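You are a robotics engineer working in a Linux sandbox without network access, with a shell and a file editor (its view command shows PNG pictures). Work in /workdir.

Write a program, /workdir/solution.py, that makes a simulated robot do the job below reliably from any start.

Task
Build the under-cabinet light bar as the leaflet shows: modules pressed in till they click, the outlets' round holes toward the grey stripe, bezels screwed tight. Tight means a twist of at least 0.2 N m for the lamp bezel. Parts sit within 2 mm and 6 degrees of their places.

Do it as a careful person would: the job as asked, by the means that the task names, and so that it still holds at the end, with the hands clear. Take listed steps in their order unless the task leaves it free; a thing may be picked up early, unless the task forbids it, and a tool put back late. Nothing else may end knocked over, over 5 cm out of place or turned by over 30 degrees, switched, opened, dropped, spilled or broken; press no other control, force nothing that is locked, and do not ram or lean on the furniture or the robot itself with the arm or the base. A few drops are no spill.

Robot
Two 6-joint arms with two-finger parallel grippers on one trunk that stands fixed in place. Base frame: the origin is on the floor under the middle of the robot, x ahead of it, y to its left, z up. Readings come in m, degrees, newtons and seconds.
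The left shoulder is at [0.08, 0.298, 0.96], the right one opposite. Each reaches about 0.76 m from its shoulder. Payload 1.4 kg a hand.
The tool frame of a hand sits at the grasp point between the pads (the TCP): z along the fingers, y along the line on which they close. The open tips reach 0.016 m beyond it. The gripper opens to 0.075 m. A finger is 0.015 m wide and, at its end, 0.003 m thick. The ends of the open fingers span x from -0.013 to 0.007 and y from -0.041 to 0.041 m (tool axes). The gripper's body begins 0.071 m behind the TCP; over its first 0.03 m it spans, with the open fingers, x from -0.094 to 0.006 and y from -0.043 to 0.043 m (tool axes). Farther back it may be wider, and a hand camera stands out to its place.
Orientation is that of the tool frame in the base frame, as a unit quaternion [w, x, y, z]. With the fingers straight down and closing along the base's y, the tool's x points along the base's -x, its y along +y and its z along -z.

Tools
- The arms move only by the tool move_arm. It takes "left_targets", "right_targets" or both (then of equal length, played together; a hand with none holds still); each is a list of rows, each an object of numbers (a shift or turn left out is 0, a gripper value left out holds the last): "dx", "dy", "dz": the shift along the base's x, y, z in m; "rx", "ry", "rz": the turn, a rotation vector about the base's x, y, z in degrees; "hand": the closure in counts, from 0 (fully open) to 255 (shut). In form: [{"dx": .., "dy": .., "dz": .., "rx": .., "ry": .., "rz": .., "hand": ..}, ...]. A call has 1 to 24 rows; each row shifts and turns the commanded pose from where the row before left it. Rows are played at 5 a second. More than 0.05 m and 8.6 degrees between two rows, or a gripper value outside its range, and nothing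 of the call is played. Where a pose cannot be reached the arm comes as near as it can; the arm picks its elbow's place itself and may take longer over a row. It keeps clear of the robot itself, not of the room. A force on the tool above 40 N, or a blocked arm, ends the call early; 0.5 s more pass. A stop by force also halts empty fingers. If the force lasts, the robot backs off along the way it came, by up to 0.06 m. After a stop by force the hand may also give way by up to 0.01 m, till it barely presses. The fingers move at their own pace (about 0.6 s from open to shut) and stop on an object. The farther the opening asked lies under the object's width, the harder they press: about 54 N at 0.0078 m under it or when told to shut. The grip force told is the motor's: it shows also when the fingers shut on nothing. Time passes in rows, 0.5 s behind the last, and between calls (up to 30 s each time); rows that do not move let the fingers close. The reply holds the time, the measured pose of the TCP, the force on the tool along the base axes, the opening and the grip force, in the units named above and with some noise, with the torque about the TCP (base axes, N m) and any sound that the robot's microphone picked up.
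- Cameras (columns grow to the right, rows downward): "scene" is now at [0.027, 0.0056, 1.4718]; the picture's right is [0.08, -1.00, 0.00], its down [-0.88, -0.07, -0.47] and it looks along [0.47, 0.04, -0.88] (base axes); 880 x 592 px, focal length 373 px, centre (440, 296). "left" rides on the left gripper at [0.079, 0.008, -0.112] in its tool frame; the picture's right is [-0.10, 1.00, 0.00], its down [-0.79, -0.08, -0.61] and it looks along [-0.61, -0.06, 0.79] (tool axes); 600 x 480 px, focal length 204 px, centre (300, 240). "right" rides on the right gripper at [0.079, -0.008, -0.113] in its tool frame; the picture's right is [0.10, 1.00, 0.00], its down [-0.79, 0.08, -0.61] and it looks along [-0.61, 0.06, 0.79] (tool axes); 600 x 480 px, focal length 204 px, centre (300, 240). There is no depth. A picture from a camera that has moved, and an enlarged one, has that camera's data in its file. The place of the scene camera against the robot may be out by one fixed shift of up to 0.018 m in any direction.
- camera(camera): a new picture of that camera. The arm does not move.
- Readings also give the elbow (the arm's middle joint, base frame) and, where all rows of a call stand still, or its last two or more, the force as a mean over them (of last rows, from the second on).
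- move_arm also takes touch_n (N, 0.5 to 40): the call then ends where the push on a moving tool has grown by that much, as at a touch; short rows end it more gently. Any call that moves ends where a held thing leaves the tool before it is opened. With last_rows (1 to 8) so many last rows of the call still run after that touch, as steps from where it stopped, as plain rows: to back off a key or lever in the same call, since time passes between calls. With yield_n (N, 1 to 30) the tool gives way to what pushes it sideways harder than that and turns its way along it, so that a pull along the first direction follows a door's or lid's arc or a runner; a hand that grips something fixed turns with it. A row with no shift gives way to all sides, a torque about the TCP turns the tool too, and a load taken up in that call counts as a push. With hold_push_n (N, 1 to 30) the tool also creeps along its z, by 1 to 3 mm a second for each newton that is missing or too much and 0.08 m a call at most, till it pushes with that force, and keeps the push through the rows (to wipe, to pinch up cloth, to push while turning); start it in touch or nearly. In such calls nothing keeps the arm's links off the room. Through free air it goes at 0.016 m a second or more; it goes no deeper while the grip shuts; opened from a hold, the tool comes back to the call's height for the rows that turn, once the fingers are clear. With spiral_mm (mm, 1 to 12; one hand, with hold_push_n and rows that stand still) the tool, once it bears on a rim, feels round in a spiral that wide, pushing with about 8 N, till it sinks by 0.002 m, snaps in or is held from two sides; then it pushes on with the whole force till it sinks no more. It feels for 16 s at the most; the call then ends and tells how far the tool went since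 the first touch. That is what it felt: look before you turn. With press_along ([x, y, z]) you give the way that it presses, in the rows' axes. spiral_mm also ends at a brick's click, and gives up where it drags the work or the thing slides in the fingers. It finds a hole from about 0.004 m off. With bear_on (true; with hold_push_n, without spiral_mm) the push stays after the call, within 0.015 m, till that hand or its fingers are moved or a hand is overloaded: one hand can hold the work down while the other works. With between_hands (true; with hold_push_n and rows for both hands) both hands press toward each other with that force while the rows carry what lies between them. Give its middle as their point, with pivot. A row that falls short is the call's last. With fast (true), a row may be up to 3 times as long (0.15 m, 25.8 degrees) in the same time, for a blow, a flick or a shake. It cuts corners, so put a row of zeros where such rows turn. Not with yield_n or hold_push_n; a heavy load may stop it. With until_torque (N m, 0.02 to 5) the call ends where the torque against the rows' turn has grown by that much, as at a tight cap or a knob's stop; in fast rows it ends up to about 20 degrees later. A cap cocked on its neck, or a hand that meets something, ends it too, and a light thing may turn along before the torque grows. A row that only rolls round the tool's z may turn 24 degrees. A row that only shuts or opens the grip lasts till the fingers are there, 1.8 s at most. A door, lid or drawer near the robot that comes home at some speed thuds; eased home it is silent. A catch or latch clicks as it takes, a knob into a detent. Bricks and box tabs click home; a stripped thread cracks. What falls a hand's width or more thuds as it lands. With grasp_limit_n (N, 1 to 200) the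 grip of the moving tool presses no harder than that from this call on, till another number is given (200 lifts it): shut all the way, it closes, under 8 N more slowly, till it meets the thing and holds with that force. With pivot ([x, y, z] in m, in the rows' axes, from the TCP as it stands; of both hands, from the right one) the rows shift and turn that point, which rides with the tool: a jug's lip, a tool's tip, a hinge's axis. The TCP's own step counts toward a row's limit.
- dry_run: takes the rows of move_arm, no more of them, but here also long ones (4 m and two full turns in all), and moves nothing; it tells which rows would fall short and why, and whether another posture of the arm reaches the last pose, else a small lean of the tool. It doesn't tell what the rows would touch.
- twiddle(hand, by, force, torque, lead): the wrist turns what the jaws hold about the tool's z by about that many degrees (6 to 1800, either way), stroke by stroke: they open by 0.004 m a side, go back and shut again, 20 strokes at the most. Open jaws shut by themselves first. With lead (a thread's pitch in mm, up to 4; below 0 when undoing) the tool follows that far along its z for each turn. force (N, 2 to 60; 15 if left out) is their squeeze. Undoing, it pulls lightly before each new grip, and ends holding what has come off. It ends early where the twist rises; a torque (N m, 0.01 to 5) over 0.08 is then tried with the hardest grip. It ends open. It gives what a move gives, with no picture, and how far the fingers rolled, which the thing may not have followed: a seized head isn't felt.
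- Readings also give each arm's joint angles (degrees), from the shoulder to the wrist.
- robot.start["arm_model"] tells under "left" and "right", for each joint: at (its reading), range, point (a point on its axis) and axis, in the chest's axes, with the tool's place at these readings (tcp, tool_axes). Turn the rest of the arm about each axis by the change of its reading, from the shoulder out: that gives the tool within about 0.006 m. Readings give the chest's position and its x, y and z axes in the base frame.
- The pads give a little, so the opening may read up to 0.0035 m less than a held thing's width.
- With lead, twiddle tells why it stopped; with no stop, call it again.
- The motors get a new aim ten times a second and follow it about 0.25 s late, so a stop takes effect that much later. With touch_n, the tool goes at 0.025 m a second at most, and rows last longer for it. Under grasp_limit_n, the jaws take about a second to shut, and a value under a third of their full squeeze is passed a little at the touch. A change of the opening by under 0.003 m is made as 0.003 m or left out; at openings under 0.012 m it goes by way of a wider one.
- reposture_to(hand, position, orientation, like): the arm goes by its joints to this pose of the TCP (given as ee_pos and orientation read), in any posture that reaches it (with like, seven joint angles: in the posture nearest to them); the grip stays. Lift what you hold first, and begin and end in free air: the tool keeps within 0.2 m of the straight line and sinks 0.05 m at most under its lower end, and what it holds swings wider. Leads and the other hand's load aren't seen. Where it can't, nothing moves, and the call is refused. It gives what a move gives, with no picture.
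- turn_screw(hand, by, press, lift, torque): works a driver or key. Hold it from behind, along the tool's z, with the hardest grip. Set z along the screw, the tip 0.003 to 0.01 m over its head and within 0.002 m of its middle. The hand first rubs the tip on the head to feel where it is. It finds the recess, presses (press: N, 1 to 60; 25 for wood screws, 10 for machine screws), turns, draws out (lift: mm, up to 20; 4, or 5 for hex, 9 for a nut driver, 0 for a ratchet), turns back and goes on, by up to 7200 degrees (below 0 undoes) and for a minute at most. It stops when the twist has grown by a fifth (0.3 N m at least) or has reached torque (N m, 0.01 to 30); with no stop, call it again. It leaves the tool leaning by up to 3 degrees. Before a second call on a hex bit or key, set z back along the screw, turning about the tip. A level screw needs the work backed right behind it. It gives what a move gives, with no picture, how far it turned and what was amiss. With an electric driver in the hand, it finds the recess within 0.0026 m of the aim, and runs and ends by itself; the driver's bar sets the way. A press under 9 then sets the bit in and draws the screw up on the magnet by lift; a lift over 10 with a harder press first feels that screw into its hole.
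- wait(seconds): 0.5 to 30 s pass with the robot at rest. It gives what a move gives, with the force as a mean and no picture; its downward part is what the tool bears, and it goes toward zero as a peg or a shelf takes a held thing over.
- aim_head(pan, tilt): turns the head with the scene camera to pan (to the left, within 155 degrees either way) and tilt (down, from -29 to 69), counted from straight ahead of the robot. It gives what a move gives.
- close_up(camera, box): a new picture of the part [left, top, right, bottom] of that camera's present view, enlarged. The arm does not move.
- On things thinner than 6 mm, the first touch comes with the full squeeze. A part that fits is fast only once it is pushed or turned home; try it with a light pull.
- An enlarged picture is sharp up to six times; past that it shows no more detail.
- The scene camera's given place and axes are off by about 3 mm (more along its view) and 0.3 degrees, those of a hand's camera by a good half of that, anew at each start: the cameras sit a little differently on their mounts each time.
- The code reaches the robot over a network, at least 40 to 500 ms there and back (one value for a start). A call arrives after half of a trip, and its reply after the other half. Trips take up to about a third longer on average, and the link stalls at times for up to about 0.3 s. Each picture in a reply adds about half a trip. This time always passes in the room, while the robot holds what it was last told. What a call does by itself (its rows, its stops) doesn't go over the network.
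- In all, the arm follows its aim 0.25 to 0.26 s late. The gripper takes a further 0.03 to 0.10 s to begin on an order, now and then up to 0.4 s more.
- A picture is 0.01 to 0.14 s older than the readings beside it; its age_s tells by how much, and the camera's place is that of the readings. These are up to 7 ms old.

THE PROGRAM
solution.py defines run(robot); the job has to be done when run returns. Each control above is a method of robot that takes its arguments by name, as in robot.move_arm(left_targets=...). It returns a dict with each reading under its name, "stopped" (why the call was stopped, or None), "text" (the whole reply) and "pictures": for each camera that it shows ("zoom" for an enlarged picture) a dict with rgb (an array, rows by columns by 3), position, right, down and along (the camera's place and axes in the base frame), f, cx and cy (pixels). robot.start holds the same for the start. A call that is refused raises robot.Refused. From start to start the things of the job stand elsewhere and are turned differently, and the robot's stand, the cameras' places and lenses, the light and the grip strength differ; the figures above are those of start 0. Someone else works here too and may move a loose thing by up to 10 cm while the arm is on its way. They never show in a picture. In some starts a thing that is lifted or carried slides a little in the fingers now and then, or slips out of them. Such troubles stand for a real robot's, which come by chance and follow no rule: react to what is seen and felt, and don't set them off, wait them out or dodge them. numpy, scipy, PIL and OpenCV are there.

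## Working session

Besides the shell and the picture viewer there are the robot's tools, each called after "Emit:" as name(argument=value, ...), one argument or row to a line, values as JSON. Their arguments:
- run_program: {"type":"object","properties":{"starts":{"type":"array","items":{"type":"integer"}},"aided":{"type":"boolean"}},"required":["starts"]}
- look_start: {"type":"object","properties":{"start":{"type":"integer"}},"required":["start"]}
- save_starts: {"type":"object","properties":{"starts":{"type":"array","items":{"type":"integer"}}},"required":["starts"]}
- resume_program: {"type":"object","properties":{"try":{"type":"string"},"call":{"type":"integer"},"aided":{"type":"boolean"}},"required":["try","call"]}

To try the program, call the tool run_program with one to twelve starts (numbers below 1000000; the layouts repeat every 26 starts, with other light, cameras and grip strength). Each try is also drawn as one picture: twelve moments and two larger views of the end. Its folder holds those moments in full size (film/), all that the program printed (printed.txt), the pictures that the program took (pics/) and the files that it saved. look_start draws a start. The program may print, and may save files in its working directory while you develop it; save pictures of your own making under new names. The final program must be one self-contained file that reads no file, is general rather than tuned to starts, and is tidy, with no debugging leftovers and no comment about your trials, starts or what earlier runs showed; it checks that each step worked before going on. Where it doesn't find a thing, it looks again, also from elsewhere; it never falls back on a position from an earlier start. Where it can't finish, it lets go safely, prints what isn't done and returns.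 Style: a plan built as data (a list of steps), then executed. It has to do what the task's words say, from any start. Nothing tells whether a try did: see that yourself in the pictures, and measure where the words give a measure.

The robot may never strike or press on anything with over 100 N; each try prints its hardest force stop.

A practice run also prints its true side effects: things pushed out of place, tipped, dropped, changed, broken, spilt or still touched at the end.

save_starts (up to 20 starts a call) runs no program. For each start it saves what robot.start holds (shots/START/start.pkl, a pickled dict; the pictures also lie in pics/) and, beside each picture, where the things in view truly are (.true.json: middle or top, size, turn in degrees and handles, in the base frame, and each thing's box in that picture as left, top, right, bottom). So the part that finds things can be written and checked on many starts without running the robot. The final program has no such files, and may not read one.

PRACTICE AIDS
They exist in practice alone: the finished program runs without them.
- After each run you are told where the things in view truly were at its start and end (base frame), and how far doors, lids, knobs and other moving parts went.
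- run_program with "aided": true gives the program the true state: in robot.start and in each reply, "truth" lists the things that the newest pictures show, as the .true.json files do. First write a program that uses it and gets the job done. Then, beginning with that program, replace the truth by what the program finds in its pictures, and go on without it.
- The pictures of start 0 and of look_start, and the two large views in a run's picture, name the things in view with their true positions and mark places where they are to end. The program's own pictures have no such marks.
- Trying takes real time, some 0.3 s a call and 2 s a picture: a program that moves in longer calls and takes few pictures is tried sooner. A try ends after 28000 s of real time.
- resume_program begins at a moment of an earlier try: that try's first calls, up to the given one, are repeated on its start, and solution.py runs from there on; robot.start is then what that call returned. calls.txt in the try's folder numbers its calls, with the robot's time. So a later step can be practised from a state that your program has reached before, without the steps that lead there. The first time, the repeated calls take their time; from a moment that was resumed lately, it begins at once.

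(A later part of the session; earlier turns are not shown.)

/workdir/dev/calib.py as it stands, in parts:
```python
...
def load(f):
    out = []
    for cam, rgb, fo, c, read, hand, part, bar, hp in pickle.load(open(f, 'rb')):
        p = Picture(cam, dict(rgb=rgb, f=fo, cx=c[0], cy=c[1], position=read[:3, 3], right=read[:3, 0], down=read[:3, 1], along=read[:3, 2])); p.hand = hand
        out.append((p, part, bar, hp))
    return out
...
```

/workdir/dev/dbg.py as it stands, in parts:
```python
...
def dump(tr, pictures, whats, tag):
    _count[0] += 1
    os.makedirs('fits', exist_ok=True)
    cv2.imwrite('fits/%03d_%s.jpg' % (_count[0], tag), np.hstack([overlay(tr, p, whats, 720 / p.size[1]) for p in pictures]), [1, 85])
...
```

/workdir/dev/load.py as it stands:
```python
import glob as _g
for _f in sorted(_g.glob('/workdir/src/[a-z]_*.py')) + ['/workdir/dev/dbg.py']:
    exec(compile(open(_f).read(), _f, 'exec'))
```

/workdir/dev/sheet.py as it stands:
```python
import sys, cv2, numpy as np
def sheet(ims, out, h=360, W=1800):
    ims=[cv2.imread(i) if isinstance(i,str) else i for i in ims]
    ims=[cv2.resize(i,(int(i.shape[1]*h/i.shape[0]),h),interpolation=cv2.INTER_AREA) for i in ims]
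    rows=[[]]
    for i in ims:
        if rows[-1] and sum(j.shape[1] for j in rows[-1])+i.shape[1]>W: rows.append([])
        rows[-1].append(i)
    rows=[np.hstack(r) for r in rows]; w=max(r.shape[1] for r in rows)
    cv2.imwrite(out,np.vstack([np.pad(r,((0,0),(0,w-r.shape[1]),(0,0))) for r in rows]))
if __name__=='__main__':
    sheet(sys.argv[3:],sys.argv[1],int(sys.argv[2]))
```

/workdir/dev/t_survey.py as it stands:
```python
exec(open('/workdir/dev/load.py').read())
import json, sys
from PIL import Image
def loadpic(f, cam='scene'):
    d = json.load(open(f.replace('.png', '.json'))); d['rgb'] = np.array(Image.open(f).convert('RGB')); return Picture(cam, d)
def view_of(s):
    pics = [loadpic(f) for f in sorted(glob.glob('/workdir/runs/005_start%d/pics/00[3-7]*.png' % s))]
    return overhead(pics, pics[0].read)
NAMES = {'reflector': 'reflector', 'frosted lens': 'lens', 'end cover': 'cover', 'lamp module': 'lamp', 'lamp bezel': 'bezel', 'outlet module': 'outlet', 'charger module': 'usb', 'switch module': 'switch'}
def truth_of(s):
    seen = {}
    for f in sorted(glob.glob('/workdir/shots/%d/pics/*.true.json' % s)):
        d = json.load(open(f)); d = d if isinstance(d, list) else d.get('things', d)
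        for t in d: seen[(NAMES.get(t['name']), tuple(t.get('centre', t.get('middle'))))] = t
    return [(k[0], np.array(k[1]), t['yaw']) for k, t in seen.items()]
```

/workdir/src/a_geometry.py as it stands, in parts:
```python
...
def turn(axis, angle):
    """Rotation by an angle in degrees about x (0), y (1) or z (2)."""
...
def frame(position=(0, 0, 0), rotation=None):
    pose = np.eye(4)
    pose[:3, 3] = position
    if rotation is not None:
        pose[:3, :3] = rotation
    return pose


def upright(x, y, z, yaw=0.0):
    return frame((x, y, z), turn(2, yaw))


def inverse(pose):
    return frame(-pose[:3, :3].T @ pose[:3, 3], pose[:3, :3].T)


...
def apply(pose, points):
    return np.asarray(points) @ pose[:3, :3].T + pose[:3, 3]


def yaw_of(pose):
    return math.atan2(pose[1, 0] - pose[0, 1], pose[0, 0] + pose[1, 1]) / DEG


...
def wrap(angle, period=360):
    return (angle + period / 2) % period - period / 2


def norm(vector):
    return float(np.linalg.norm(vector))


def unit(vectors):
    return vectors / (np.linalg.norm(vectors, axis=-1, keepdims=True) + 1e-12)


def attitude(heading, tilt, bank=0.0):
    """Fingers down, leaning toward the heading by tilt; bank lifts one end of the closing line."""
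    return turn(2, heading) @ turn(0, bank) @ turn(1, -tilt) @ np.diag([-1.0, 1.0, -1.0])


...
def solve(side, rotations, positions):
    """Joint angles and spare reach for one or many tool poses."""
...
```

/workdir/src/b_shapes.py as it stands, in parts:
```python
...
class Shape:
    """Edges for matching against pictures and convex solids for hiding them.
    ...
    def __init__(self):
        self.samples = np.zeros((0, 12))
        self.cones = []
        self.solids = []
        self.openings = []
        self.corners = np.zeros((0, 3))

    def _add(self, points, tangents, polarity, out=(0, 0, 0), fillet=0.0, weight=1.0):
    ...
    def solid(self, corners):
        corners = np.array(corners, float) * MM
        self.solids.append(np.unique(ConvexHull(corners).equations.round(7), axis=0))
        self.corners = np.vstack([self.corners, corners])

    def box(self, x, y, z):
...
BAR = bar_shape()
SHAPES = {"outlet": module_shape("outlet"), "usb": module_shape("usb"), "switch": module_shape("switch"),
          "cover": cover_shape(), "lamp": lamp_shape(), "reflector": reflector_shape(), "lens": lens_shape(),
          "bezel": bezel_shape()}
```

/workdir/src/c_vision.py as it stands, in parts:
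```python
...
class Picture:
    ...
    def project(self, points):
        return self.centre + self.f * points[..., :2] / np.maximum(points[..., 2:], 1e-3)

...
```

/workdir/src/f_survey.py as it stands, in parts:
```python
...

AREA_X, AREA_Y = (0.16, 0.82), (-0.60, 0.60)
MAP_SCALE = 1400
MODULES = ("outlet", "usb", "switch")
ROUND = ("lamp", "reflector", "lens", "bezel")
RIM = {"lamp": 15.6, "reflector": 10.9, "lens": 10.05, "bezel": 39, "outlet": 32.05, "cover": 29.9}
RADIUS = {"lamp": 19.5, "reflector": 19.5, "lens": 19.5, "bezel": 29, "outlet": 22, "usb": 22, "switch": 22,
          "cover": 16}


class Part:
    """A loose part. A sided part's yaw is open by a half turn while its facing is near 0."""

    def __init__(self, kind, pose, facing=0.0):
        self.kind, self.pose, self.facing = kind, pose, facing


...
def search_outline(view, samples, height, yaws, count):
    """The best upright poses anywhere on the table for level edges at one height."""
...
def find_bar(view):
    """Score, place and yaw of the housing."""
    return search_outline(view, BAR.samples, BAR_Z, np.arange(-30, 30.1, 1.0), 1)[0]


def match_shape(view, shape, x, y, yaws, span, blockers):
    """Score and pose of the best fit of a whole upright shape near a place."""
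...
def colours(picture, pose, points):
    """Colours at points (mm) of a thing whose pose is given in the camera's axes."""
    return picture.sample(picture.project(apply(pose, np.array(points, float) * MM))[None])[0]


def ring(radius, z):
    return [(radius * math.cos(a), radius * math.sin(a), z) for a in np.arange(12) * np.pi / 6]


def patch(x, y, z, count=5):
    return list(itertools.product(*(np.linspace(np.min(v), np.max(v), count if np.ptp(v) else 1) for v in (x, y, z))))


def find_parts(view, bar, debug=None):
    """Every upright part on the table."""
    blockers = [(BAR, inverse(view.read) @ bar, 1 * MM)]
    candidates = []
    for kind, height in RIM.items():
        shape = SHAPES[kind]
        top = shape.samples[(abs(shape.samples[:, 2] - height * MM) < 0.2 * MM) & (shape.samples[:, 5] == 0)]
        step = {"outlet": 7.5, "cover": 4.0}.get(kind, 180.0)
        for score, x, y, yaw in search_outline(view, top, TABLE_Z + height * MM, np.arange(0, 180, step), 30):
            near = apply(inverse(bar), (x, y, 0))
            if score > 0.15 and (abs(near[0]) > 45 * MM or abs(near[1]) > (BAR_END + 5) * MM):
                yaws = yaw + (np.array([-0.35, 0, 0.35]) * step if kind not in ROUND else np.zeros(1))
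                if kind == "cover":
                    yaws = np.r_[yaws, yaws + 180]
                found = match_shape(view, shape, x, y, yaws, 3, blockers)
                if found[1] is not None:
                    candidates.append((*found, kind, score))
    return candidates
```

View /tmp/s.png

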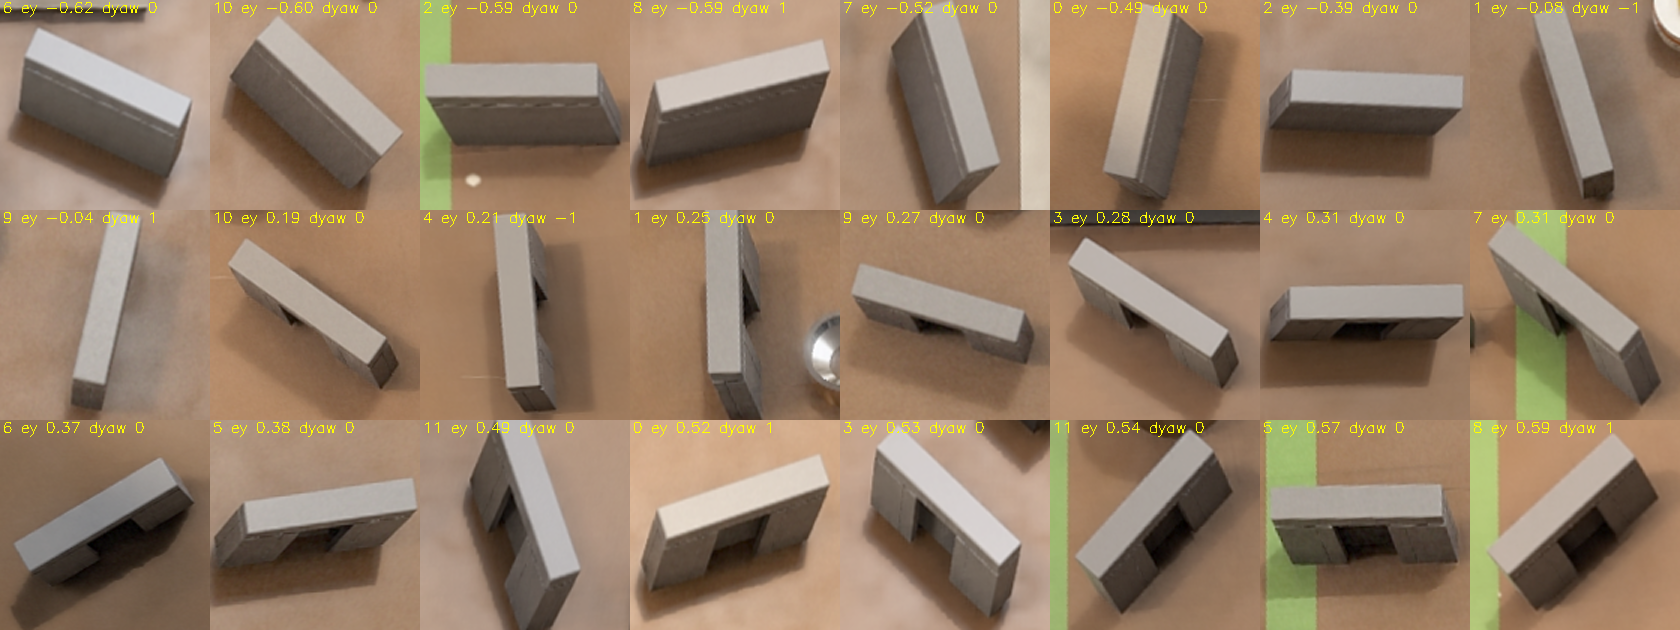

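```bash
cd /workdir; python - <<'EOF'
s=open('src/f_survey.py').read()
s=s[:s.index('def find_parts')]
s=s.replace('''RIM = {"lamp": 15.6, "reflector": 10.9, "lens": 10.05, "bezel": 39, "outlet": 32.05, "cover": 29.9}
RADIUS = {"lamp": 19.5, "reflector": 19.5, "lens": 19.5, "bezel": 29, "outlet": 22, "usb": 22, "switch": 22,
          "cover": 16}
''','''OUTLINES = [("lens", 10.05, 180, ("lamp", "reflector", "lens")), ("bezel", 39, 180, ("bezel",)),
            ("outlet", 32.05, 7.5, ("outlet",)), ("cover", 29.9, 5, ("cover",))]
LEAST_MATCH = {"lamp": 0.55, "reflector": 0.38, "lens": 0.65, "bezel": 0.47, "outlet": 0.42, "cover": 0.45}
''')
s=s.replace('''    return search_outline(view, BAR.samples, BAR_Z, np.arange(-30, 30.1, 1.0), 1)[0]''','''    yaw = search_outline(view, BAR.samples, BAR_Z, np.arange(-24, 25, 3), 1)[0][3]
    return search_outline(view, BAR.samples, BAR_Z, yaw + np.arange(-2, 2.1), 1)[0]''')
s+='''def tint(rgb, table):
    """Brightness, warmth and greenness of colours against the table's."""
    red, green, blue = np.moveaxis(np.log(np.asarray(rgb, np.float32) + 4) - np.log(table + 4), -1, 0)
    return (red + green + blue) / 3, red - blue, green - (red + blue) / 2


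def colour_fits(kind, shade):
    """Whether a thing's colours, given by shade for points on it, suit this kind."""
    def grey(points, darkest):
        light, warmth, green = shade(points)
        return light > darkest and warmth < -0.2 and abs(green) < 0.12

    yellow = shade(ring(3, 20.6))[2] > 0.15
    if kind == "lamp":
        return yellow and grey(ring(15, 15.6), -0.2)
    if kind == "lens":
        return not yellow and grey(ring(3, 12), 0.1) and grey(ring(15, 11), 0.1)
    if kind == "reflector":
        return not yellow and shade(ring(4, 0))[0] < 0.45 and shade(ring(17.8, 10.9))[1] < -0.1
    if kind == "bezel":
        return shade(ring(8, 39))[0] < shade(ring(21, 39))[0] - 0.6
    if kind == "cover":
        return grey(patch((-35, 35), (-3, 3), 30), -0.8)
    return grey(patch((-17, 17), (-12, 12), 32, 2) + patch(0, (-14, 14), 32, 2), -1.2)


def module_kind(shade, eye):
    """Which module it is; eye is the camera's place in the module's axes."""
    if shade(patch((-9, 9), (-6, 6), 35))[2] < -0.15:
        return "switch"
    if abs(eye[0]) > abs(eye[1]):
        side = patch(math.copysign(21, eye[0]), (-12, 12), 26.5)
    else:
        side = patch((-15, 15), math.copysign(17.5, eye[1]), 26.5)
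    top = patch((-17, 17), (-12, 12), 32, 2)
    return "outlet" if shade(side)[0] + shade(top)[0] > OUTLET_LIGHT else "usb"


def facing(kind, picture, pose):
    """Above 0 if an outlet's hole or a cover's slot is where its shape has it, below 0 if opposite."""
    if kind == "outlet":
        ahead, behind = (np.sort(colours(picture, pose, patch((6.5 * s, 10 * s), (-1.5, 1.5), 32)).mean(1))[12]
                         for s in (1, -1))
        return float((behind - ahead) / (max(ahead, behind) + 5))
    if kind == "cover":
        side = unit(inverse(pose)[:3, 3] - (0, 0, 15 * MM))[1]
        left, middle, right = (np.log(colours(picture, pose, patch(x, math.copysign(7.75, side), (4, 18))) + 6)
                               for x in ((-30, -17), (-8, 8), (17, 30)))
        contrast = np.median(abs(middle - (left + right) / 2).max(1))
        return float(-np.sign(side) * np.clip((contrast - 0.13) * 8, -1, 1) * np.clip(abs(side) * 6 - 0.8, 0, 1))
    return 1.0


def table_colour(view, bar):
    return np.median(colours(view, inverse(view.read) @ bar, patch((-300, -60), (-BAR_END, BAR_END), -33, 20)), 0)


def find_parts(view, bar):
    """Every upright part on the table, the clearest first."""
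    back, table = inverse(view.read), table_colour(view, bar)
    blockers = [(BAR, back @ bar, 1 * MM)]
    found = []
    for outline, height, step, kinds in OUTLINES:
        samples = SHAPES[outline].samples
        top = samples[(abs(samples[:, 2] - height * MM) < 0.2 * MM) & (samples[:, 5] == 0)]
        places = search_outline(view, top, TABLE_Z + height * MM, np.arange(0, 180, step), 30)
        for (score, x, y, yaw), kind in itertools.product(places, kinds):
            if score < 0.3 or (abs(apply(inverse(bar), (x, y, 0))[:2]) < (45 * MM, (BAR_END + 16) * MM)).all():
                continue
            yaws = [0] if kind in ROUND else yaw + step * np.array([-0.35, 0, 0.35])
            score, pose = match_shape(view, SHAPES[kind], x, y, yaws, 5 if kind == "lamp" else 3, blockers)

            def shade(points):
                return tint(np.median(colours(view, back @ pose, points), 0), table)

            if score > LEAST_MATCH[kind] and colour_fits(kind, shade):
                name = module_kind(shade, inverse(back @ pose)[:3, 3]) if kind == "outlet" else kind
                found.append((score, Part(name, pose, facing(name, view, back @ pose))))
    parts = []
    for _, part in sorted(found, key=lambda entry: -entry[0]):
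        if all(norm(part.pose[:2, 3] - other.pose[:2, 3]) > 33 * MM for other in parts):
            parts.append(part)
    return parts
'''
s=s.replace('''class Part:
    """A loose part. A sided part's yaw is open by a half turn while its facing is near 0."""

    def __init__(self, kind, pose, facing=0.0):
        self.kind, self.pose, self.facing = kind, pose, facing
''','''OUTLET_LIGHT = 1.0
HALF_TURN = upright(0, 0, 0, 180)


class Part:
    """A loose part. An outlet's or a cover's yaw may be out by a half turn while it is not sure."""

    def __init__(self, kind, pose, facing=1.0):
        self.kind, self.pose, self.sure = kind, pose if facing >= 0 else pose @ HALF_TURN, abs(facing) > 0.3
''').replace('0.45}\n\n\nOUTLET','0.45}\nOUTLET')
open('src/f_survey.py','w').write(s)
EOF
cat > /tmp/t.py <<'EOF'
exec(open('/workdir/dev/t_survey.py').read())
import collections
mk=module_kind; log=[]
def module_kind(shade, eye):
    k=mk(shade,eye)
    side = patch(math.copysign(21, eye[0]), (-12, 12), 26.5) if abs(eye[0]) > abs(eye[1]) else patch((-15, 15), math.copysign(17.5, eye[1]), 26.5)
    if k!='switch': log.append((k,round(float(shade(side)[0]),2),round(float(shade(patch((-17, 17), (-12, 12), 32, 2))[0]),2)))
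    return k
out=[]
for s in range(12):
    t=time.time(); v=view_of(s); b=find_bar(v); bar=upright(b[1],b[2],BAR_Z,b[3]); P=find_parts(v,bar); T=truth_of(s)
    cnt=collections.Counter(p.kind for p in P); E=[]; F=[]
    for k,c,yaw in T:
        m=[p for p in P if p.kind==k and norm(p.pose[:2,3]-c[:2])<0.02]
        if not m: print('  MISSING',k,c); continue
        E.append((m[0].pose[:2,3]-c[:2])*1000)
        if k in('outlet','cover'): F.append('%s%d%s'%(k[0],wrap(yaw_of(m[0].pose)-yaw),'' if m[0].sure else '?'))
    E=np.array(E); print(s,'%.1fs'%(time.time()-t),len(P),''.join(str(cnt[k]) for k in SHAPES),E.mean(0),abs(E-E.mean(0)).max(0),*F)
    out.append((bar,[(p.kind,p.pose) for p in P]))
print(sorted(log)); pickle.dump(out,open('/workdir/dev/layouts.pkl','wb'))
EOF
python /tmp/t.py
```

```text
  MISSING outlet [ 0.6 -0.2  0.8]
0 6.3s 18 12123333 [-0.6 -5.7] [2.3 2.9] c-89 c-90 o89?
  MISSING outlet [ 0.7 -0.2  0.8]
1 6.0s 18 12123333 [-4.8  1. ] [3.7 4.1] c-90? c-89 o-89
  MISSING outlet [ 0.4 -0.   0.8]
2 6.1s 18 12123333 [3.8 1.7] [2.5 3.7] c-89 c-90 o-88
  MISSING outlet [0.6 0.2 0.8]
3 5.9s 18 12123333 [-5.  6.] [5.6 5.3] c-91 c-89 o-89
  MISSING outlet [ 0.6 -0.1  0.8]
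  MISSING outlet [ 0.7 -0.3  0.8]
4 5.9s 18 03123333 [ 5.4 -5.8] [1.1 1.6] c-91 c-90
  MISSING reflector [ 0.4 -0.2  0.7]
  MISSING lamp [ 0.5 -0.1  0.8]
5 5.8s 18 21122253 [-6.6  1.1] [3.4 4.1] c-89 c-91 o-89 o-90
  MISSING outlet [0.6 0.2 0.8]
  MISSING outlet [ 0.6 -0.   0.8]
6 5.7s 18 03123333 [-6.8 -2.2] [3.7 6.6] c-90 c-90
  MISSING outlet [ 0.5 -0.   0.8]
  MISSING outlet [ 0.7 -0.3  0.8]
7 5.8s 18 03123333 [-8.1  4. ] [5.6 5. ] c-89 c-91
  MISSING outlet [ 0.3 -0.1  0.8]
  MISSING outlet [ 0.4 -0.1  0.8]
8 5.7s 18 03123333 [ 6.  -4.1] [3.8 2.1] c-89 c-88
  MISSING outlet [ 0.7 -0.2  0.8]
  MISSING outlet [ 0.7 -0.1  0.8]
9 5.8s 19 04123333 [-7.6 -1.1] [4.3 4.9] c-88? c-89
  MISSING outlet [ 0.7 -0.1  0.8]
  MISSING outlet [0.5 0.1 0.8]
10 5.8s 18 03123333 [-1.3  1.7] [2.2 3.5] c-90 c-90
  MISSING outlet [0.6 0.  0.8]
  MISSING outlet [ 0.3 -0.1  0.8]
11 5.8s 18 03123333 [-1.8  0.9] [4.3 4.1] c-90 c-89
[('outlet', 0.17, 0.85), ('outlet', 0.2, 0.81), ('outlet', 0.21, 0.82), ('outlet', 0.21, 0.85), ('outlet', 0.24, 0.81), ('outlet', 0.27, 0.85), ('usb', -1.22, 0.3), ('usb', -1.16, 0.42), ('usb', -1.15, 0.38), ('usb', -0.94, 0.41), ('usb', -0.9, 0.52), ('usb', -0.82, 0.6), ('usb', -0.8, 0.72), ('usb', -0.76, 0.5), ('usb', -0.7, 0.42), ('usb', -0.69, 0.46), ('usb', -0.53, 0.66), ('usb', -0.51, 0.57), ('usb', -0.49, 0.48), ('usb', -0.47, 0.74), ('usb', -0.46, 0.8), ('usb', -0.34, 0.56), ('usb', -0.2, 0.87), ('usb', -0.15, 0.83), ('usb', -0.13, 0.78), ('usb', -0.08, 0.82), ('usb', -0.06, 0.79), ('usb', -0.06, 0.82), ('usb', -0.03, 0.7), ('usb', 0.0, 0.78), ('usb', 0.0, 0.81), ('usb', 0.05, 0.87), ('usb', 0.08, 0.9), ('usb', 0.09, 0.81), ('usb', 0.09, 0.83), ('usb', 0.14, 0.77), ('usb', 0.18, 0.33), ('usb', 0.22, 0.78), ('usb', 0.28, 0.26)]
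```

```bash
cd /workdir; cat > /tmp/t.py <<'EOF'
exec(open('/workdir/dev/t_survey.py').read())
L=pickle.load(open('/workdir/dev/layouts.pkl','rb')); ims=[]
for s,kinds in ((5,('lens','lamp','reflector')),(9,('usb','outlet')),(0,('usb','outlet'))):
    v=view_of(s); back=inverse(v.read)
    for k,pose in L[s][1]:
        if k not in kinds: continue
        u=v.project(apply(back@pose,[0,0,0.015])); im=cv2.getRectSubPix(v.rgb[:,:,::-1].copy(),(110,110),(float(u[0]),float(u[1])))
        im=cv2.resize(im,None,fx=2,fy=2,interpolation=cv2.INTER_CUBIC); cv2.putText(im,'%d %s'%(s,k),(2,12),0,0.5,(0,255,255)); ims.append(im)
sys.path.insert(0,'dev'); import sheet; sheet.sheet(ims,'/tmp/s.png',190,1720)
EOF
python /tmp/t.py
```

```text
(no output)
```

View /tmp/s.png

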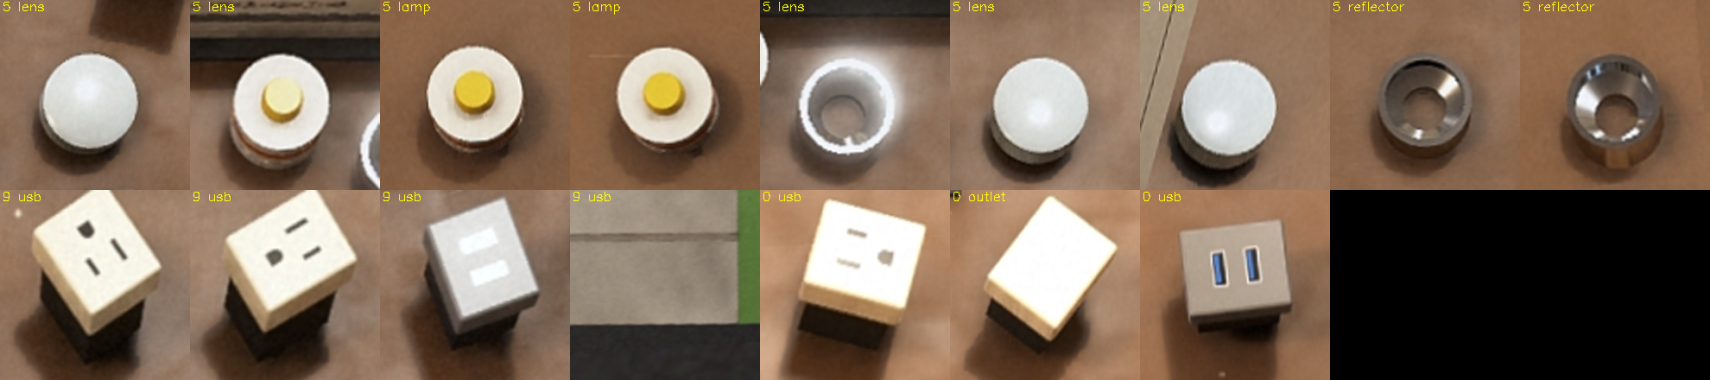

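```bash
cd /workdir; python - <<'EOF'
s=open('src/f_survey.py').read()
a=s.index('def colour_fits'); b=s.index('def facing')
s=s[:a]+'''def colour_fits(kind, shade):
    """Whether a thing's colours, given by shade for points on it, suit this kind."""
    def grey(points, darkest):
        light, warmth, green = np.median(shade(points), 1)
        return light > darkest and warmth < -0.2 and abs(green) < 0.12

    if kind == "bezel":
        return np.median(shade(ring(8, 39))[0]) < np.median(shade(ring(21, 39))[0]) - 0.6
    if kind == "cover":
        return grey(patch((-35, 35), (-3, 3), 30), -0.8)
    if kind == "outlet":
        return grey(patch((-17, 17), (-12, 12), 32, 2) + patch(0, (-14, 14), 32, 2), -1.2)
    z = 18 if kind == "lamp" else 12
    light, _, green = shade(patch((-9, 9), (-9, 9), z, 9))
    yellow = np.percentile(green, 92) - np.percentile(green, 10) > 0.1 and np.median(light) > 0
    even = np.ptp(np.percentile(np.r_[light, shade(ring(14, 11))[0]], (8, 92))) < 0.25 and np.median(light) > 0.1
    if kind == "lamp":
        return yellow and grey(ring(15, 15.6), -0.2)
    if kind == "lens":
        return even and not yellow and grey(ring(14, 11), 0.1)
    return not even and not yellow and np.median(shade(ring(17.8, 10.9))[1]) < -0.1


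def module_kind(shade, eye):
    """Which module it is; eye is the camera's place in the module's axes."""
    if np.median(shade(patch((-9, 9), (-6, 6), 35))[2]) < -0.12:
        return "switch"
    if abs(eye[0]) > abs(eye[1]):
        side = patch(math.copysign(21, eye[0]), (-12, 12), 26.5)
    else:
        side = patch((-15, 15), math.copysign(17.5, eye[1]), 26.5)
    light = np.median(shade(side)[0]) + np.median(shade(patch((-17, 17), (-12, 12), 32, 2))[0])
    return "outlet" if light > 0.48 else "usb"


'''+s[b:]
s=s.replace('''                return tint(np.median(colours(view, back @ pose, points), 0), table)''','''                return np.array(tint(colours(view, back @ pose, points), table))''')
s=s.replace('OUTLET_LIGHT = 1.0\n','')
s=s.replace('''                found.append((score, Part(name''','''                if name == "usb" and abs(facing("outlet", view, back @ pose)) > 0.5:
                    name = "outlet"
                found.append((score, Part(name''')
open('src/f_survey.py','w').write(s)
EOF
cat > dev/t_count.py <<'EOF'
exec(open('/workdir/dev/t_survey.py').read())
import collections
out=[]; ims=[]
for s in range(12):
    t=time.time(); v=view_of(s); b=find_bar(v); bar=upright(b[1],b[2],BAR_Z,b[3]); P=find_parts(v,bar); T=truth_of(s)
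    cnt=collections.Counter(p.kind for p in P); E=[]; F=[]
    for k,c,yaw in T:
        m=[p for p in P if p.kind==k and norm(p.pose[:2,3]-c[:2])<0.02]
        if not m: print('  MISSING',k,c*1000); continue
        E.append((m[0].pose[:2,3]-c[:2])*1000)
        if k in('outlet','cover'): F.append('%s%d%s'%(k[0],wrap(yaw_of(m[0].pose)-yaw),'' if m[0].sure else '?'))
    E=np.array(E); print(s,'%.1fs'%(time.time()-t),len(P),''.join(str(cnt[k]) for k in SHAPES),*F)
    out.append((bar,[(p.kind,p.pose) for p in P]))
    l,w,g=tint(cv2.GaussianBlur(v.image,(0,0),2),table_colour(v,bar))
    im=np.zeros(l.shape+(3,),np.uint8); im[w<-0.2]=(90,0,0); im[w<-0.33]=(255,0,0); im[w>0.45]=(0,0,255); im[abs(g)>0.1]=(0,255,0); im[(abs(g)>0.1)&(l>0.0)&(w<0.45)&(g>0.25)]=(0,90,0); ims.append(im)
pickle.dump(out,open('/workdir/dev/layouts.pkl','wb'))
sys.path.insert(0,'dev'); import sheet; sheet.sheet(ims,'/tmp/s.png',240,1760)
EOF
python dev/t_count.py
```

```text
0 5.9s 18 21123333 c-89 c-90 o-90 o89?
1 5.7s 18 21123333 c-90? c-89 o-89 o-90
2 5.8s 18 21123333 c-89 c-90 o-89 o-88
3 5.9s 18 21123333 c-91 c-89 o-89 o-88
4 5.9s 18 21123333 c-91 c-90 o-90 o-88
5 5.9s 18 21123333 c-89 c-91 o-89 o-90
6 6.0s 18 21123333 c-90 c-90 o-91 o-91
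7 5.8s 18 21123333 c-89 c-91 o-89 o-89
8 5.5s 18 21123333 c-89 c-88 o-89 o-90?
9 5.7s 19 31123333 c-88? c-89 o-90 o-89
10 5.7s 18 21123333 c-90 c-90 o-88 o-91
11 5.8s 18 21123333 c-90 c-89 o-89 o-91
```

View /tmp/s.png

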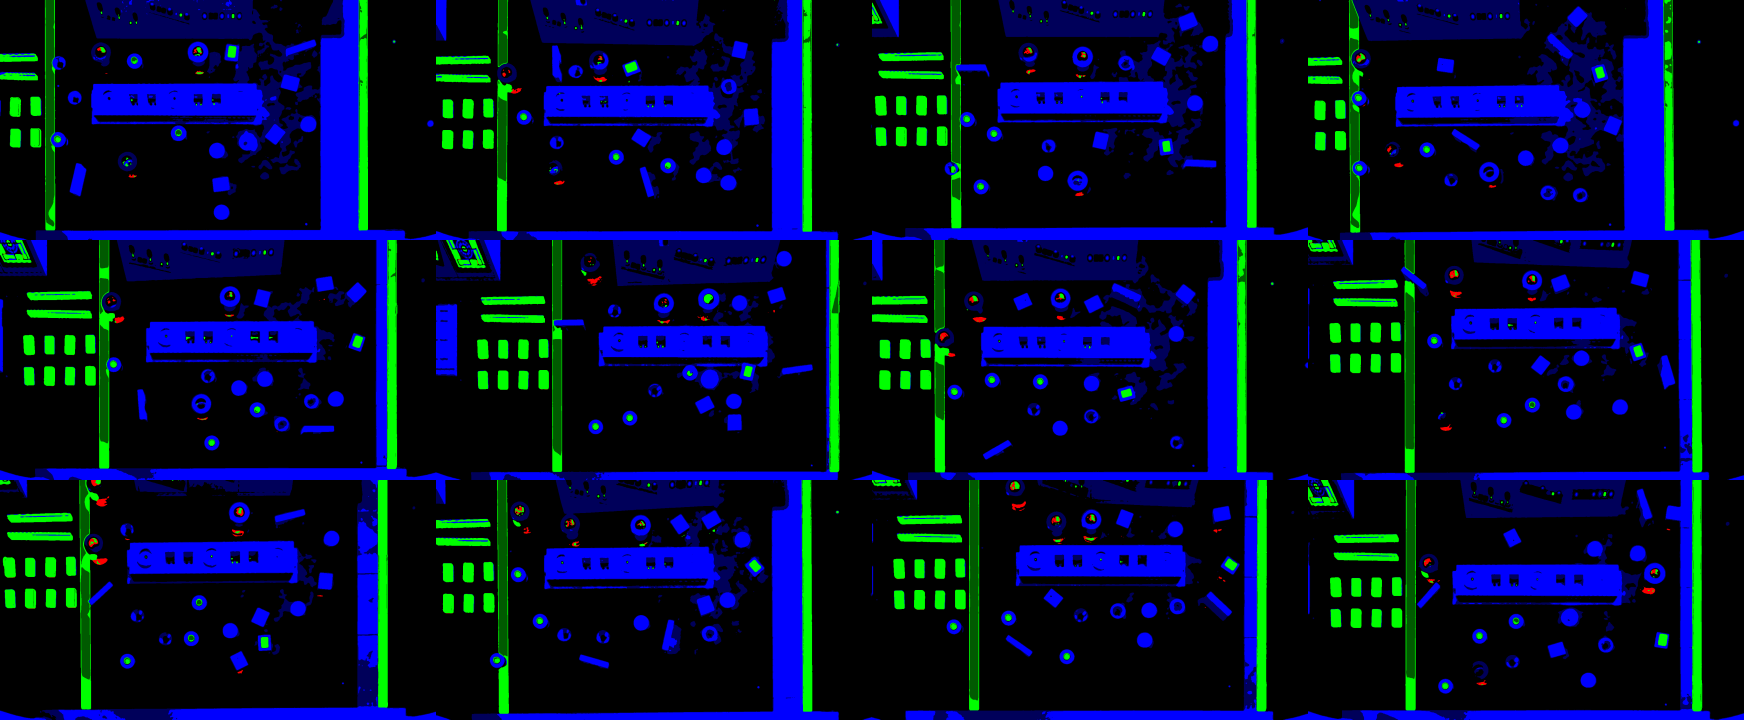

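```bash
cd /workdir; sed -i 's/AREA_X, AREA_Y = (0.16, 0.82)/AREA_X, AREA_Y = (0.16, 0.86)/' src/f_survey.py; for d in runs/00[2-9]_start0 runs/01[0-3]_start0; do echo $d $(ls $d/pics | grep -c png) $(ls $d | grep png | tr '\n' ' '); done
```

```text
runs/002_start0 10 film.png
runs/004_start0 4 film.png
runs/005_start0 8 film.png
runs/006_start0 25 film.png
runs/007_start0 64 film.png
runs/008_start0 39 film.png
runs/009_start0 3 film.png
runs/010_start0 32 film.png
runs/011_start0 9 film.png
runs/012_start0 43 film.png prof_bezel_0.png prof_bezel_10.png prof_lens_0.png prof_lens_10.png prof_reflector_0.png prof_reflector_10.png
runs/013_start0 0 film.pngls: cannot access 'runs/013_start0/pics': No such file or directory
```

```bash
cd /workdir; ls runs/006_start0/pics runs/008_start0/pics | grep png | tr '\n' ' '; python dev/sheet.py /tmp/s.png 200 $(ls runs/006_start0/pics/*.png | tail -22) $(ls runs/008_start0/pics/*.png | tail -14)
```

```text
000_left.png 000_right.png 000_scene.png 003_scene.png 004_zoom.png 005_zoom.png 006_zoom.png 010_scene.png 011_zoom.png 015_scene.png 016_zoom.png 018_scene.png 019_zoom.png 023_left.png 024_zoom.png 026_left.png 027_zoom.png 030_left.png 031_zoom.png 033_left.png 034_zoom.png 037_left.png 038_zoom.png 040_left.png 041_zoom.png 000_left.png 000_right.png 000_scene.png 005_left.png 006_zoom.png 008_left.png 009_zoom.png 012_left.png 013_zoom.png 015_left.png 016_zoom.png 019_left.png 020_zoom.png 022_left.png 023_zoom.png 026_left.png 027_zoom.png 032_right.png 033_zoom.png 036_right.png 037_zoom.png 039_right.png 040_zoom.png 043_right.png 044_zoom.png 046_right.png 047_zoom.png 050_right.png 051_zoom.png 053_right.png 054_zoom.png 057_right.png 058_zoom.png 060_right.png 061_zoom.png 064_right.png 065_zoom.png 067_right.png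 068_zoom.png 
```

View /tmp/s.png

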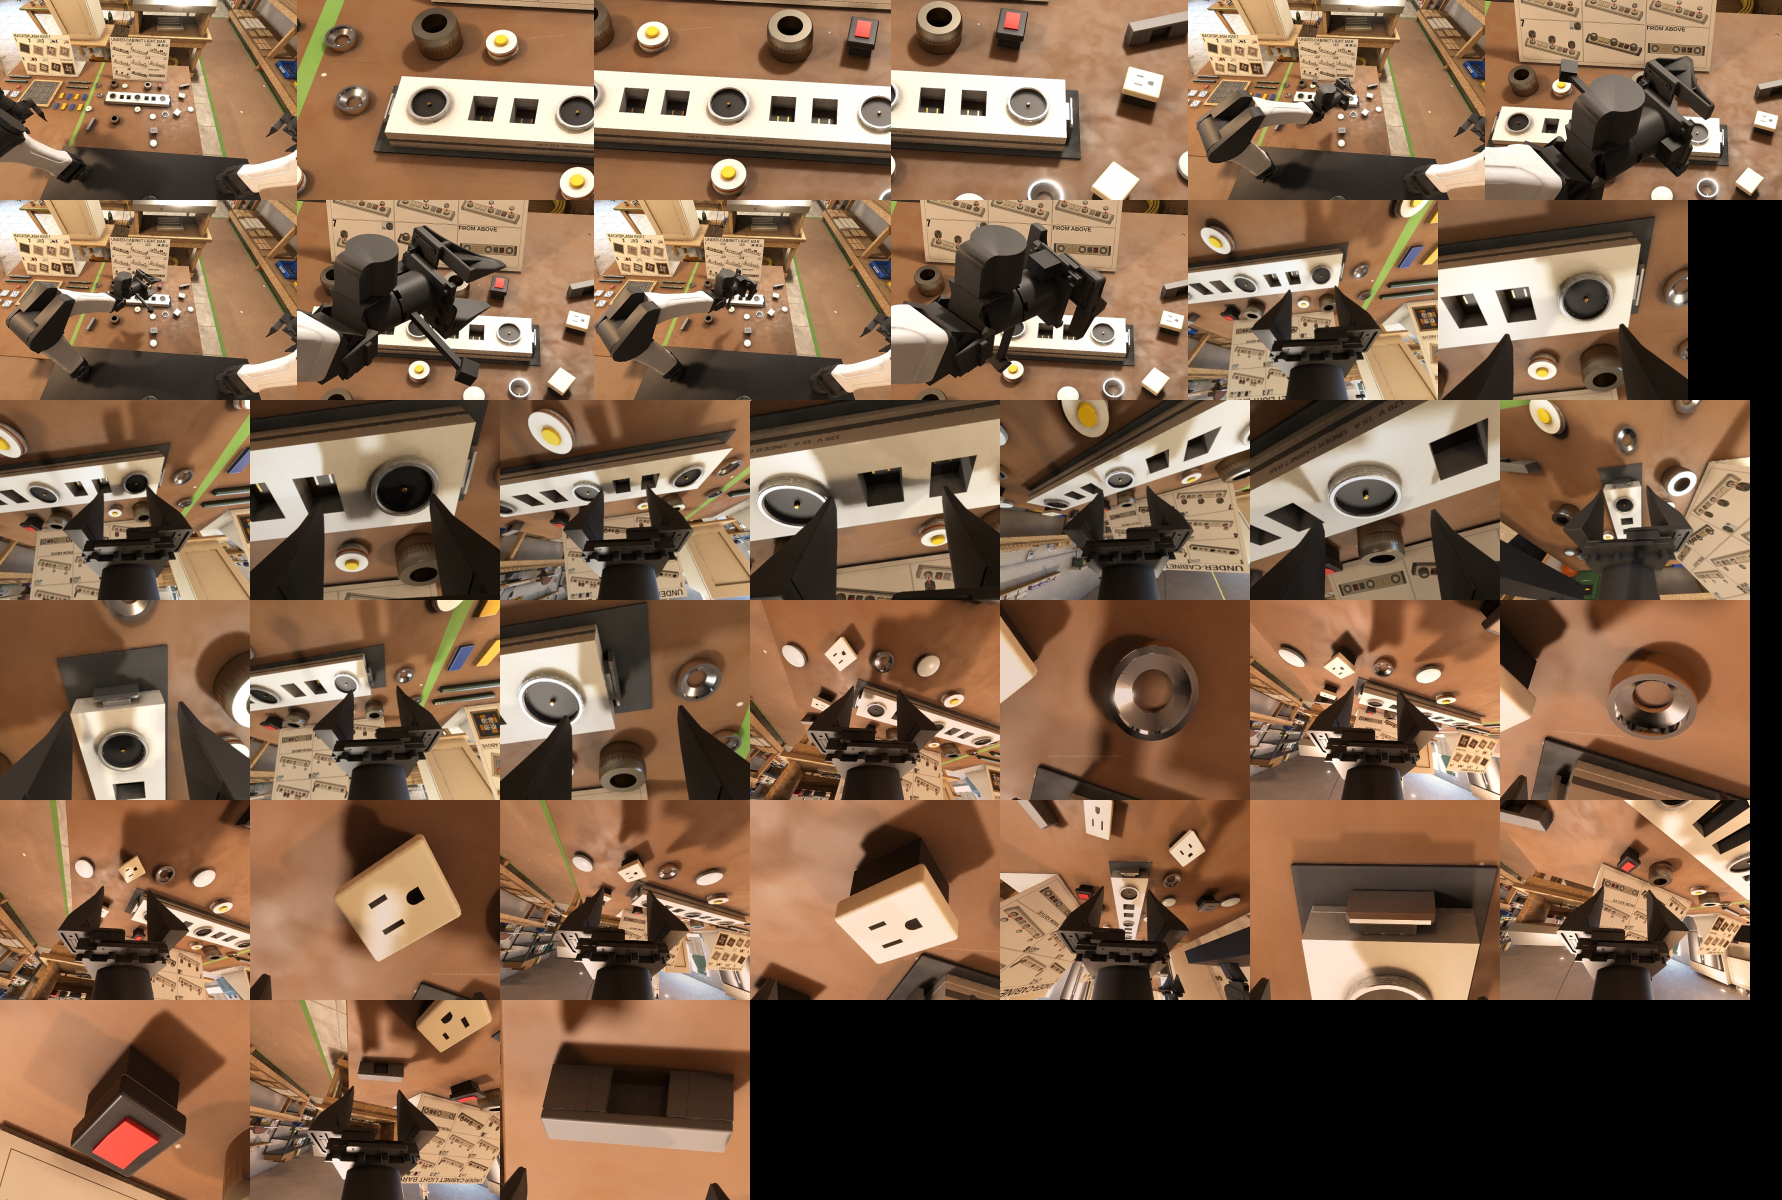

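```bash
cd /workdir; python - <<'EOF'
s=open('src/b_shapes.py').read()
s=s.replace('''        self.openings = []
        self.corners = np.zeros((0, 3))
''','''        self.openings = []
        self.hulls = []
''')
s=s.replace('''        self.corners = np.vstack([self.corners, corners])
''','''        self.hulls.append(corners)

    def joined(self, other, place):
        """This shape with another one fixed to it."""
        whole, added = Shape(), other.samples.copy()
        added[:, :3] = apply(place, added[:, :3])
        added[:, 3:9] = (added[:, 3:9].reshape(-1, 2, 3) @ place[:3, :3].T).reshape(-1, 6)
        whole.samples = np.vstack([self.samples, added[added[:, 11] >= 1][::2]])
        whole.solids, whole.hulls = list(self.solids), list(self.hulls)
        for corners in other.hulls:
            whole.solid(apply(place, corners) / MM)
        whole.samples = whole.samples[whole.depth(whole.samples[:, :3]) < 1.2 * MM]
        return whole

    def depth(self, points):
        """How deep points lie within the solids; below 0 outside."""
        return np.max([-(points @ planes[:, :3].T + planes[:, 3]).max(-1) for planes in self.solids], 0)
''')
open('src/b_shapes.py','w').write(s)
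s=open('src/f_survey.py').read()
s=s.replace('''MODULES = ("outlet", "usb", "switch")
ROUND = ("lamp", "reflector", "lens", "bezel")
''','')
s=s.replace('''RADIUS = {"lamp": 19.5, "reflector": 19.5, "lens": 19.5, "bezel": 29, "outlet": 22, "usb": 22, "switch": 22,
          "cover": 16}
''','')
s+='''

def find_clutter(view, bar, parts):
    """Heights of what else stands on the table, over the overhead picture's pixels."""
    _, warmth, green = tint(cv2.GaussianBlur(view.image, (0, 0), 2), table_colour(view, bar))
    coloured = abs(green) > 0.1
    coloured[:, ndimage.binary_dilation(coloured.mean(0) > 0.5, iterations=8)] = False
    coloured = cv2.morphologyEx(coloured.astype(np.uint8), cv2.MORPH_OPEN, np.ones((5, 5), np.uint8))
    for part in parts:
        corners = view.project(apply(inverse(view.read) @ part.pose, np.vstack(SHAPES[part.kind].hulls)))
        outline = cv2.convexHull(corners.astype(np.int32))
        cv2.fillConvexPoly(coloured, outline, 0)
        cv2.polylines(coloured, [outline], True, 0, 24)
    pale = cv2.morphologyEx((warmth < -0.14).astype(np.uint8), cv2.MORPH_CLOSE, np.ones((9, 9), np.uint8))
    pale[max(0, int((AREA_X[1] - bar[0, 3] - 0.085) * MAP_SCALE)):] = 0
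    board = cv2.morphologyEx(cv2.blur(pale * 255, (61, 15)) // 150, cv2.MORPH_OPEN, np.ones((25, 281), np.uint8))
    board = np.maximum.accumulate(board[::-1], 0)[::-1]
    return np.maximum(coloured * np.float32(0.016), board * np.float32(0.3))
'''
open('src/f_survey.py','w').write(s)
s=open('src/b_shapes.py').read()
s+='''MODULES = ("outlet", "usb", "switch")
ROUND = ("lamp", "reflector", "lens", "bezel")
'''
open('src/b_shapes.py','w').write(s)
EOF
cat > src/g_planner.py <<'EOF'
# ---------------------------------------------------------------- choosing grasps

GRID = 2 * MM
GRID_CORNER, GRID_SIZE = np.array([-0.1, -0.8]), (520, 800)
PLATFORM_X, PLATFORM_Z = 0.15, 0.905
TIP = np.array([7, 0, 15.5]) * MM
PINCH_HEIGHT = {"lamp": 9, "reflector": 3.5, "lens": 5, "bezel": 22, "outlet": 24, "usb": 24, "switch": 24,
                "cover": 20}
NOWHERE = 1000.0


def finger_points(gap):
    half = gap / MM / 2
    outline = [(7.2, 15.5, 2.8), (1, 15.5, 2.8), (-6, 15.5, 2.8), (7.4, 8, 4.3), (-11, 8, 4.3), (7.5, -2, 6),
               (-19, -2, 6), (7.6, -12, 8), (-26, -12, 8), (8, -26, 14), (-36, -26, 14), (8, -42, 21), (-48, -42, 21),
               (8.5, -60, 29), (-60, -60, 29)]
    return np.array([(x, side * (half + y), z) for side in (-1, 1) for x, z, thick in outline
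                     for y in (0, thick)]) * MM


def body_points(side):
    """The gripper's body, the camera and its boom in the tool frame."""
    view, up = np.array([-0.61, 0, 0.79]), np.array([0.79, 0, 0.61])
    camera = np.array([79, 8 if side == "left" else -8, -112]) - 12 * view
    cube = [camera + a * view + b * up + (0, c, 0) for a, b, c in itertools.product((-13, 0, 13), repeat=3)]
    boom = np.linspace(camera + 6 * up, (0, 0, -150), 6)
    body = list(itertools.product((-94, -45, 9), (-48, -24, 0, 24, 48), (-71, -101)))
    return np.vstack([cube, boom, body]) * MM


class Room:
    """The height of everything on the table, to keep the hands off it."""

    def __init__(self, clutter, things):
        x, y = GRID_CORNER[:, None, None] + GRID * np.indices(GRID_SIZE)
        pixels = np.dstack([AREA_Y[1] - y, AREA_X[1] - x]).astype(np.float32) * MAP_SCALE
        self.top = cv2.remap(clutter, pixels, None, cv2.INTER_NEAREST, borderMode=cv2.BORDER_REPLICATE)
        self.top += np.float32(TABLE_Z)
        self.top[x < PLATFORM_X] = PLATFORM_Z
        hulls = [apply(pose, hull) for shape, pose in things for hull in shape.hulls]
        for hull in sorted(hulls, key=lambda corners: corners[:, 2].max()):
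            outline = cv2.convexHull(np.rint(16 * (hull[:, 1::-1] - GRID_CORNER[::-1]) / GRID).astype(np.int32))
            cv2.fillConvexPoly(self.top, outline, float(hull[:, 2].max()), shift=4)
        self._widened = {}

    def height(self, points, margin):
        """The greatest height within the margin (mm) round each point."""
        if margin not in self._widened:
            disc = cv2.getStructuringElement(cv2.MORPH_ELLIPSE, (2 * round(margin * MM / GRID) + 1,) * 2)
            self._widened[margin] = cv2.dilate(self.top, disc)
        cells = np.clip(np.rint((points[..., :2] - GRID_CORNER) / GRID).astype(int), 0, np.array(GRID_SIZE) - 1)
        return self._widened[margin][cells[..., 0], cells[..., 1]]

    def headroom(self, poses, points, margin):
        """For each tool pose, how far the lowest of its points stays above things."""
        world = points @ poses[:, :3, :3].transpose(0, 2, 1) + poses[:, None, :3, 3]
        return (world[..., 2] - self.height(world, margin)).min(1)

    def cost(self, side, poses, gap):
        """How awkward tool poses are: by reach, joint limits and nearness to things."""
        q, spare = solve(side, poses[:, :3, :3], poses[:, :3, 3])
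        slack = np.minimum(q - JOINT_LOW, JOINT_HIGH - q)[:, [0, 1, 3, 4, 5]].min(1)
        fingers, body = finger_points(gap), body_points(side)
        tight = self.headroom(poses, body, 6) / MM
        cost = NOWHERE * ((spare < 1 * MM) | (slack < 7) | (tight < 2) | (self.headroom(poses, fingers, 0) < 0))
        cost = cost + np.clip(1 - spare / 0.022, 0, 1) ** 2 * 4 + np.clip(1 - slack / 25, 0, 1) * 2
        cost += np.clip(1 - tight / 15, 0, 1) * 4 + np.clip(1 - self.headroom(poses, body, 20) / 0.02, 0, 1) * 1.5
        for margin, price in ((2, 3), (4, 1), (8, 0.5)):
            cost += price * (self.headroom(poses, fingers, margin) < 0)
        return cost + (q[:, 5] / 100) ** 2


def width_of(kind, heading):
    """A part's width between fingers whose heading is given in the part's axes."""
    if kind in ROUND:
        return (57 if kind == "bezel" else 39) * MM
    if kind == "cover":
        return 15.5 * MM
    return (35 if abs(wrap(heading, 180)) < 45 else 42) * MM


def grasp_pose(kind, heading, tilt, bank=0.0):
    """The tool's pose in a part's axes."""
    rotation = attitude(heading, tilt, bank)
    short = 7 * np.clip(1 - tilt / 45, 0.1, 1)
    return frame(turn(2, heading) @ (-short * MM, 0, PINCH_HEIGHT[kind] * MM) - rotation @ TIP, rotation)
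EOF
cat > /tmp/t.py <<'EOF'
exec(open('/workdir/dev/t_survey.py').read())
L=pickle.load(open('/workdir/dev/layouts.pkl','rb')); out=[]; ims=[]
for s,(bar,P) in enumerate(L):
    v=view_of(s); parts=[Part(k,p) for k,p in P][:18]; T=truth_of(s)
    cl=find_clutter(v,bar,parts)
    E=[(min(parts,key=lambda p:norm(p.pose[:2,3]-c[:2])).pose[:2,3],c[:2]) for k,c,y in T]; A=np.linalg.lstsq(np.c_[[np.r_[e[0],1] for e in E]],np.array([e[1] for e in E]),rcond=None)[0]
    for p in parts: p.pose[:2,3]=np.r_[p.pose[:2,3],1]@A
    bar[:2,3]=np.r_[bar[:2,3],1]@A
    out.append((bar,[(p.kind,p.pose) for p in parts],cl.astype(np.float16)))
    room=Room(cl,[(BAR,bar)]+[(SHAPES[p.kind],p.pose) for p in parts]); ims.append(cv2.cvtColor(np.clip((room.top[100:500,100:700][::-1,::-1]-0.74)*4000,0,255).astype(np.uint8),8))
    msg=[]
    for p in parts:
        room=Room(cl,[(BAR,bar)]+[(SHAPES[o.kind],o.pose) for o in parts if o is not p])
        heads=np.arange(-180,180,6) if p.kind in ROUND else (0,180) if p.kind=='cover' else (0,90,180,270); best=(1e9,)
        for side in SIDES:
            for h in heads:
                tilts=np.arange(-10,61,2); poses=np.array([p.pose@grasp_pose(p.kind,h,t) for t in tilts]); c=room.cost(side,poses,width_of(p.kind,h)+0.014)
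                if c.min()<best[0]: best=(c.min(),side,h,tilts[c.argmin()])
        if best[0]>5:
            side=min(SIDES,key=lambda a:norm(p.pose[:2,3]-ARM_BASE[a][:2])); d=p.pose[:2,3]-ARM_BASE[side][:2]
            msg.append('%s r%.0f off%.0f c%.0f t%d'%(p.kind,1000*norm(d),0 if p.kind in ROUND else wrap(yaw_of(p.pose)-math.atan2(d[1],d[0])/DEG,180 if p.kind=='cover' else 90),best[0],best[3]))
    print(s,' | '.join(msg))
pickle.dump(out,open('/workdir/dev/rooms.pkl','wb'))
sys.path.insert(0,'dev'); import sheet; sheet.sheet(ims,'/tmp/s.png',280,1760)
EOF
python /tmp/t.py
```

```text
0 bezel r633 off0 c1006 t60 | switch r648 off-32 c1010 t60 | cover r612 off-80 c1014 t48
1 outlet r607 off-19 c1010 t60
2 lens r630 off0 c1010 t60 | cover r550 off88 c1004 t40 | reflector r608 off0 c1010 t60 | usb r670 off19 c1010 t60 | outlet r586 off-38 c1010 t60
3 usb r707 off32 c1014 t48 | cover r646 off27 c1010 t60 | switch r547 off8 c1010 t60
4 
5 lens r711 off0 c1010 t60
6 cover r635 off46 c1010 t60 | usb r597 off-42 c1010 t60
7 cover r644 off50 c1004 t40
8 bezel r710 off0 c5 t58 | cover r637 off-87 c1004 t40
9 outlet r660 off14 c1010 t60 | outlet r646 off17 c1010 t60
10 outlet r660 off-38 c1004 t40
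11 cover r672 off20 c1006 t56
```

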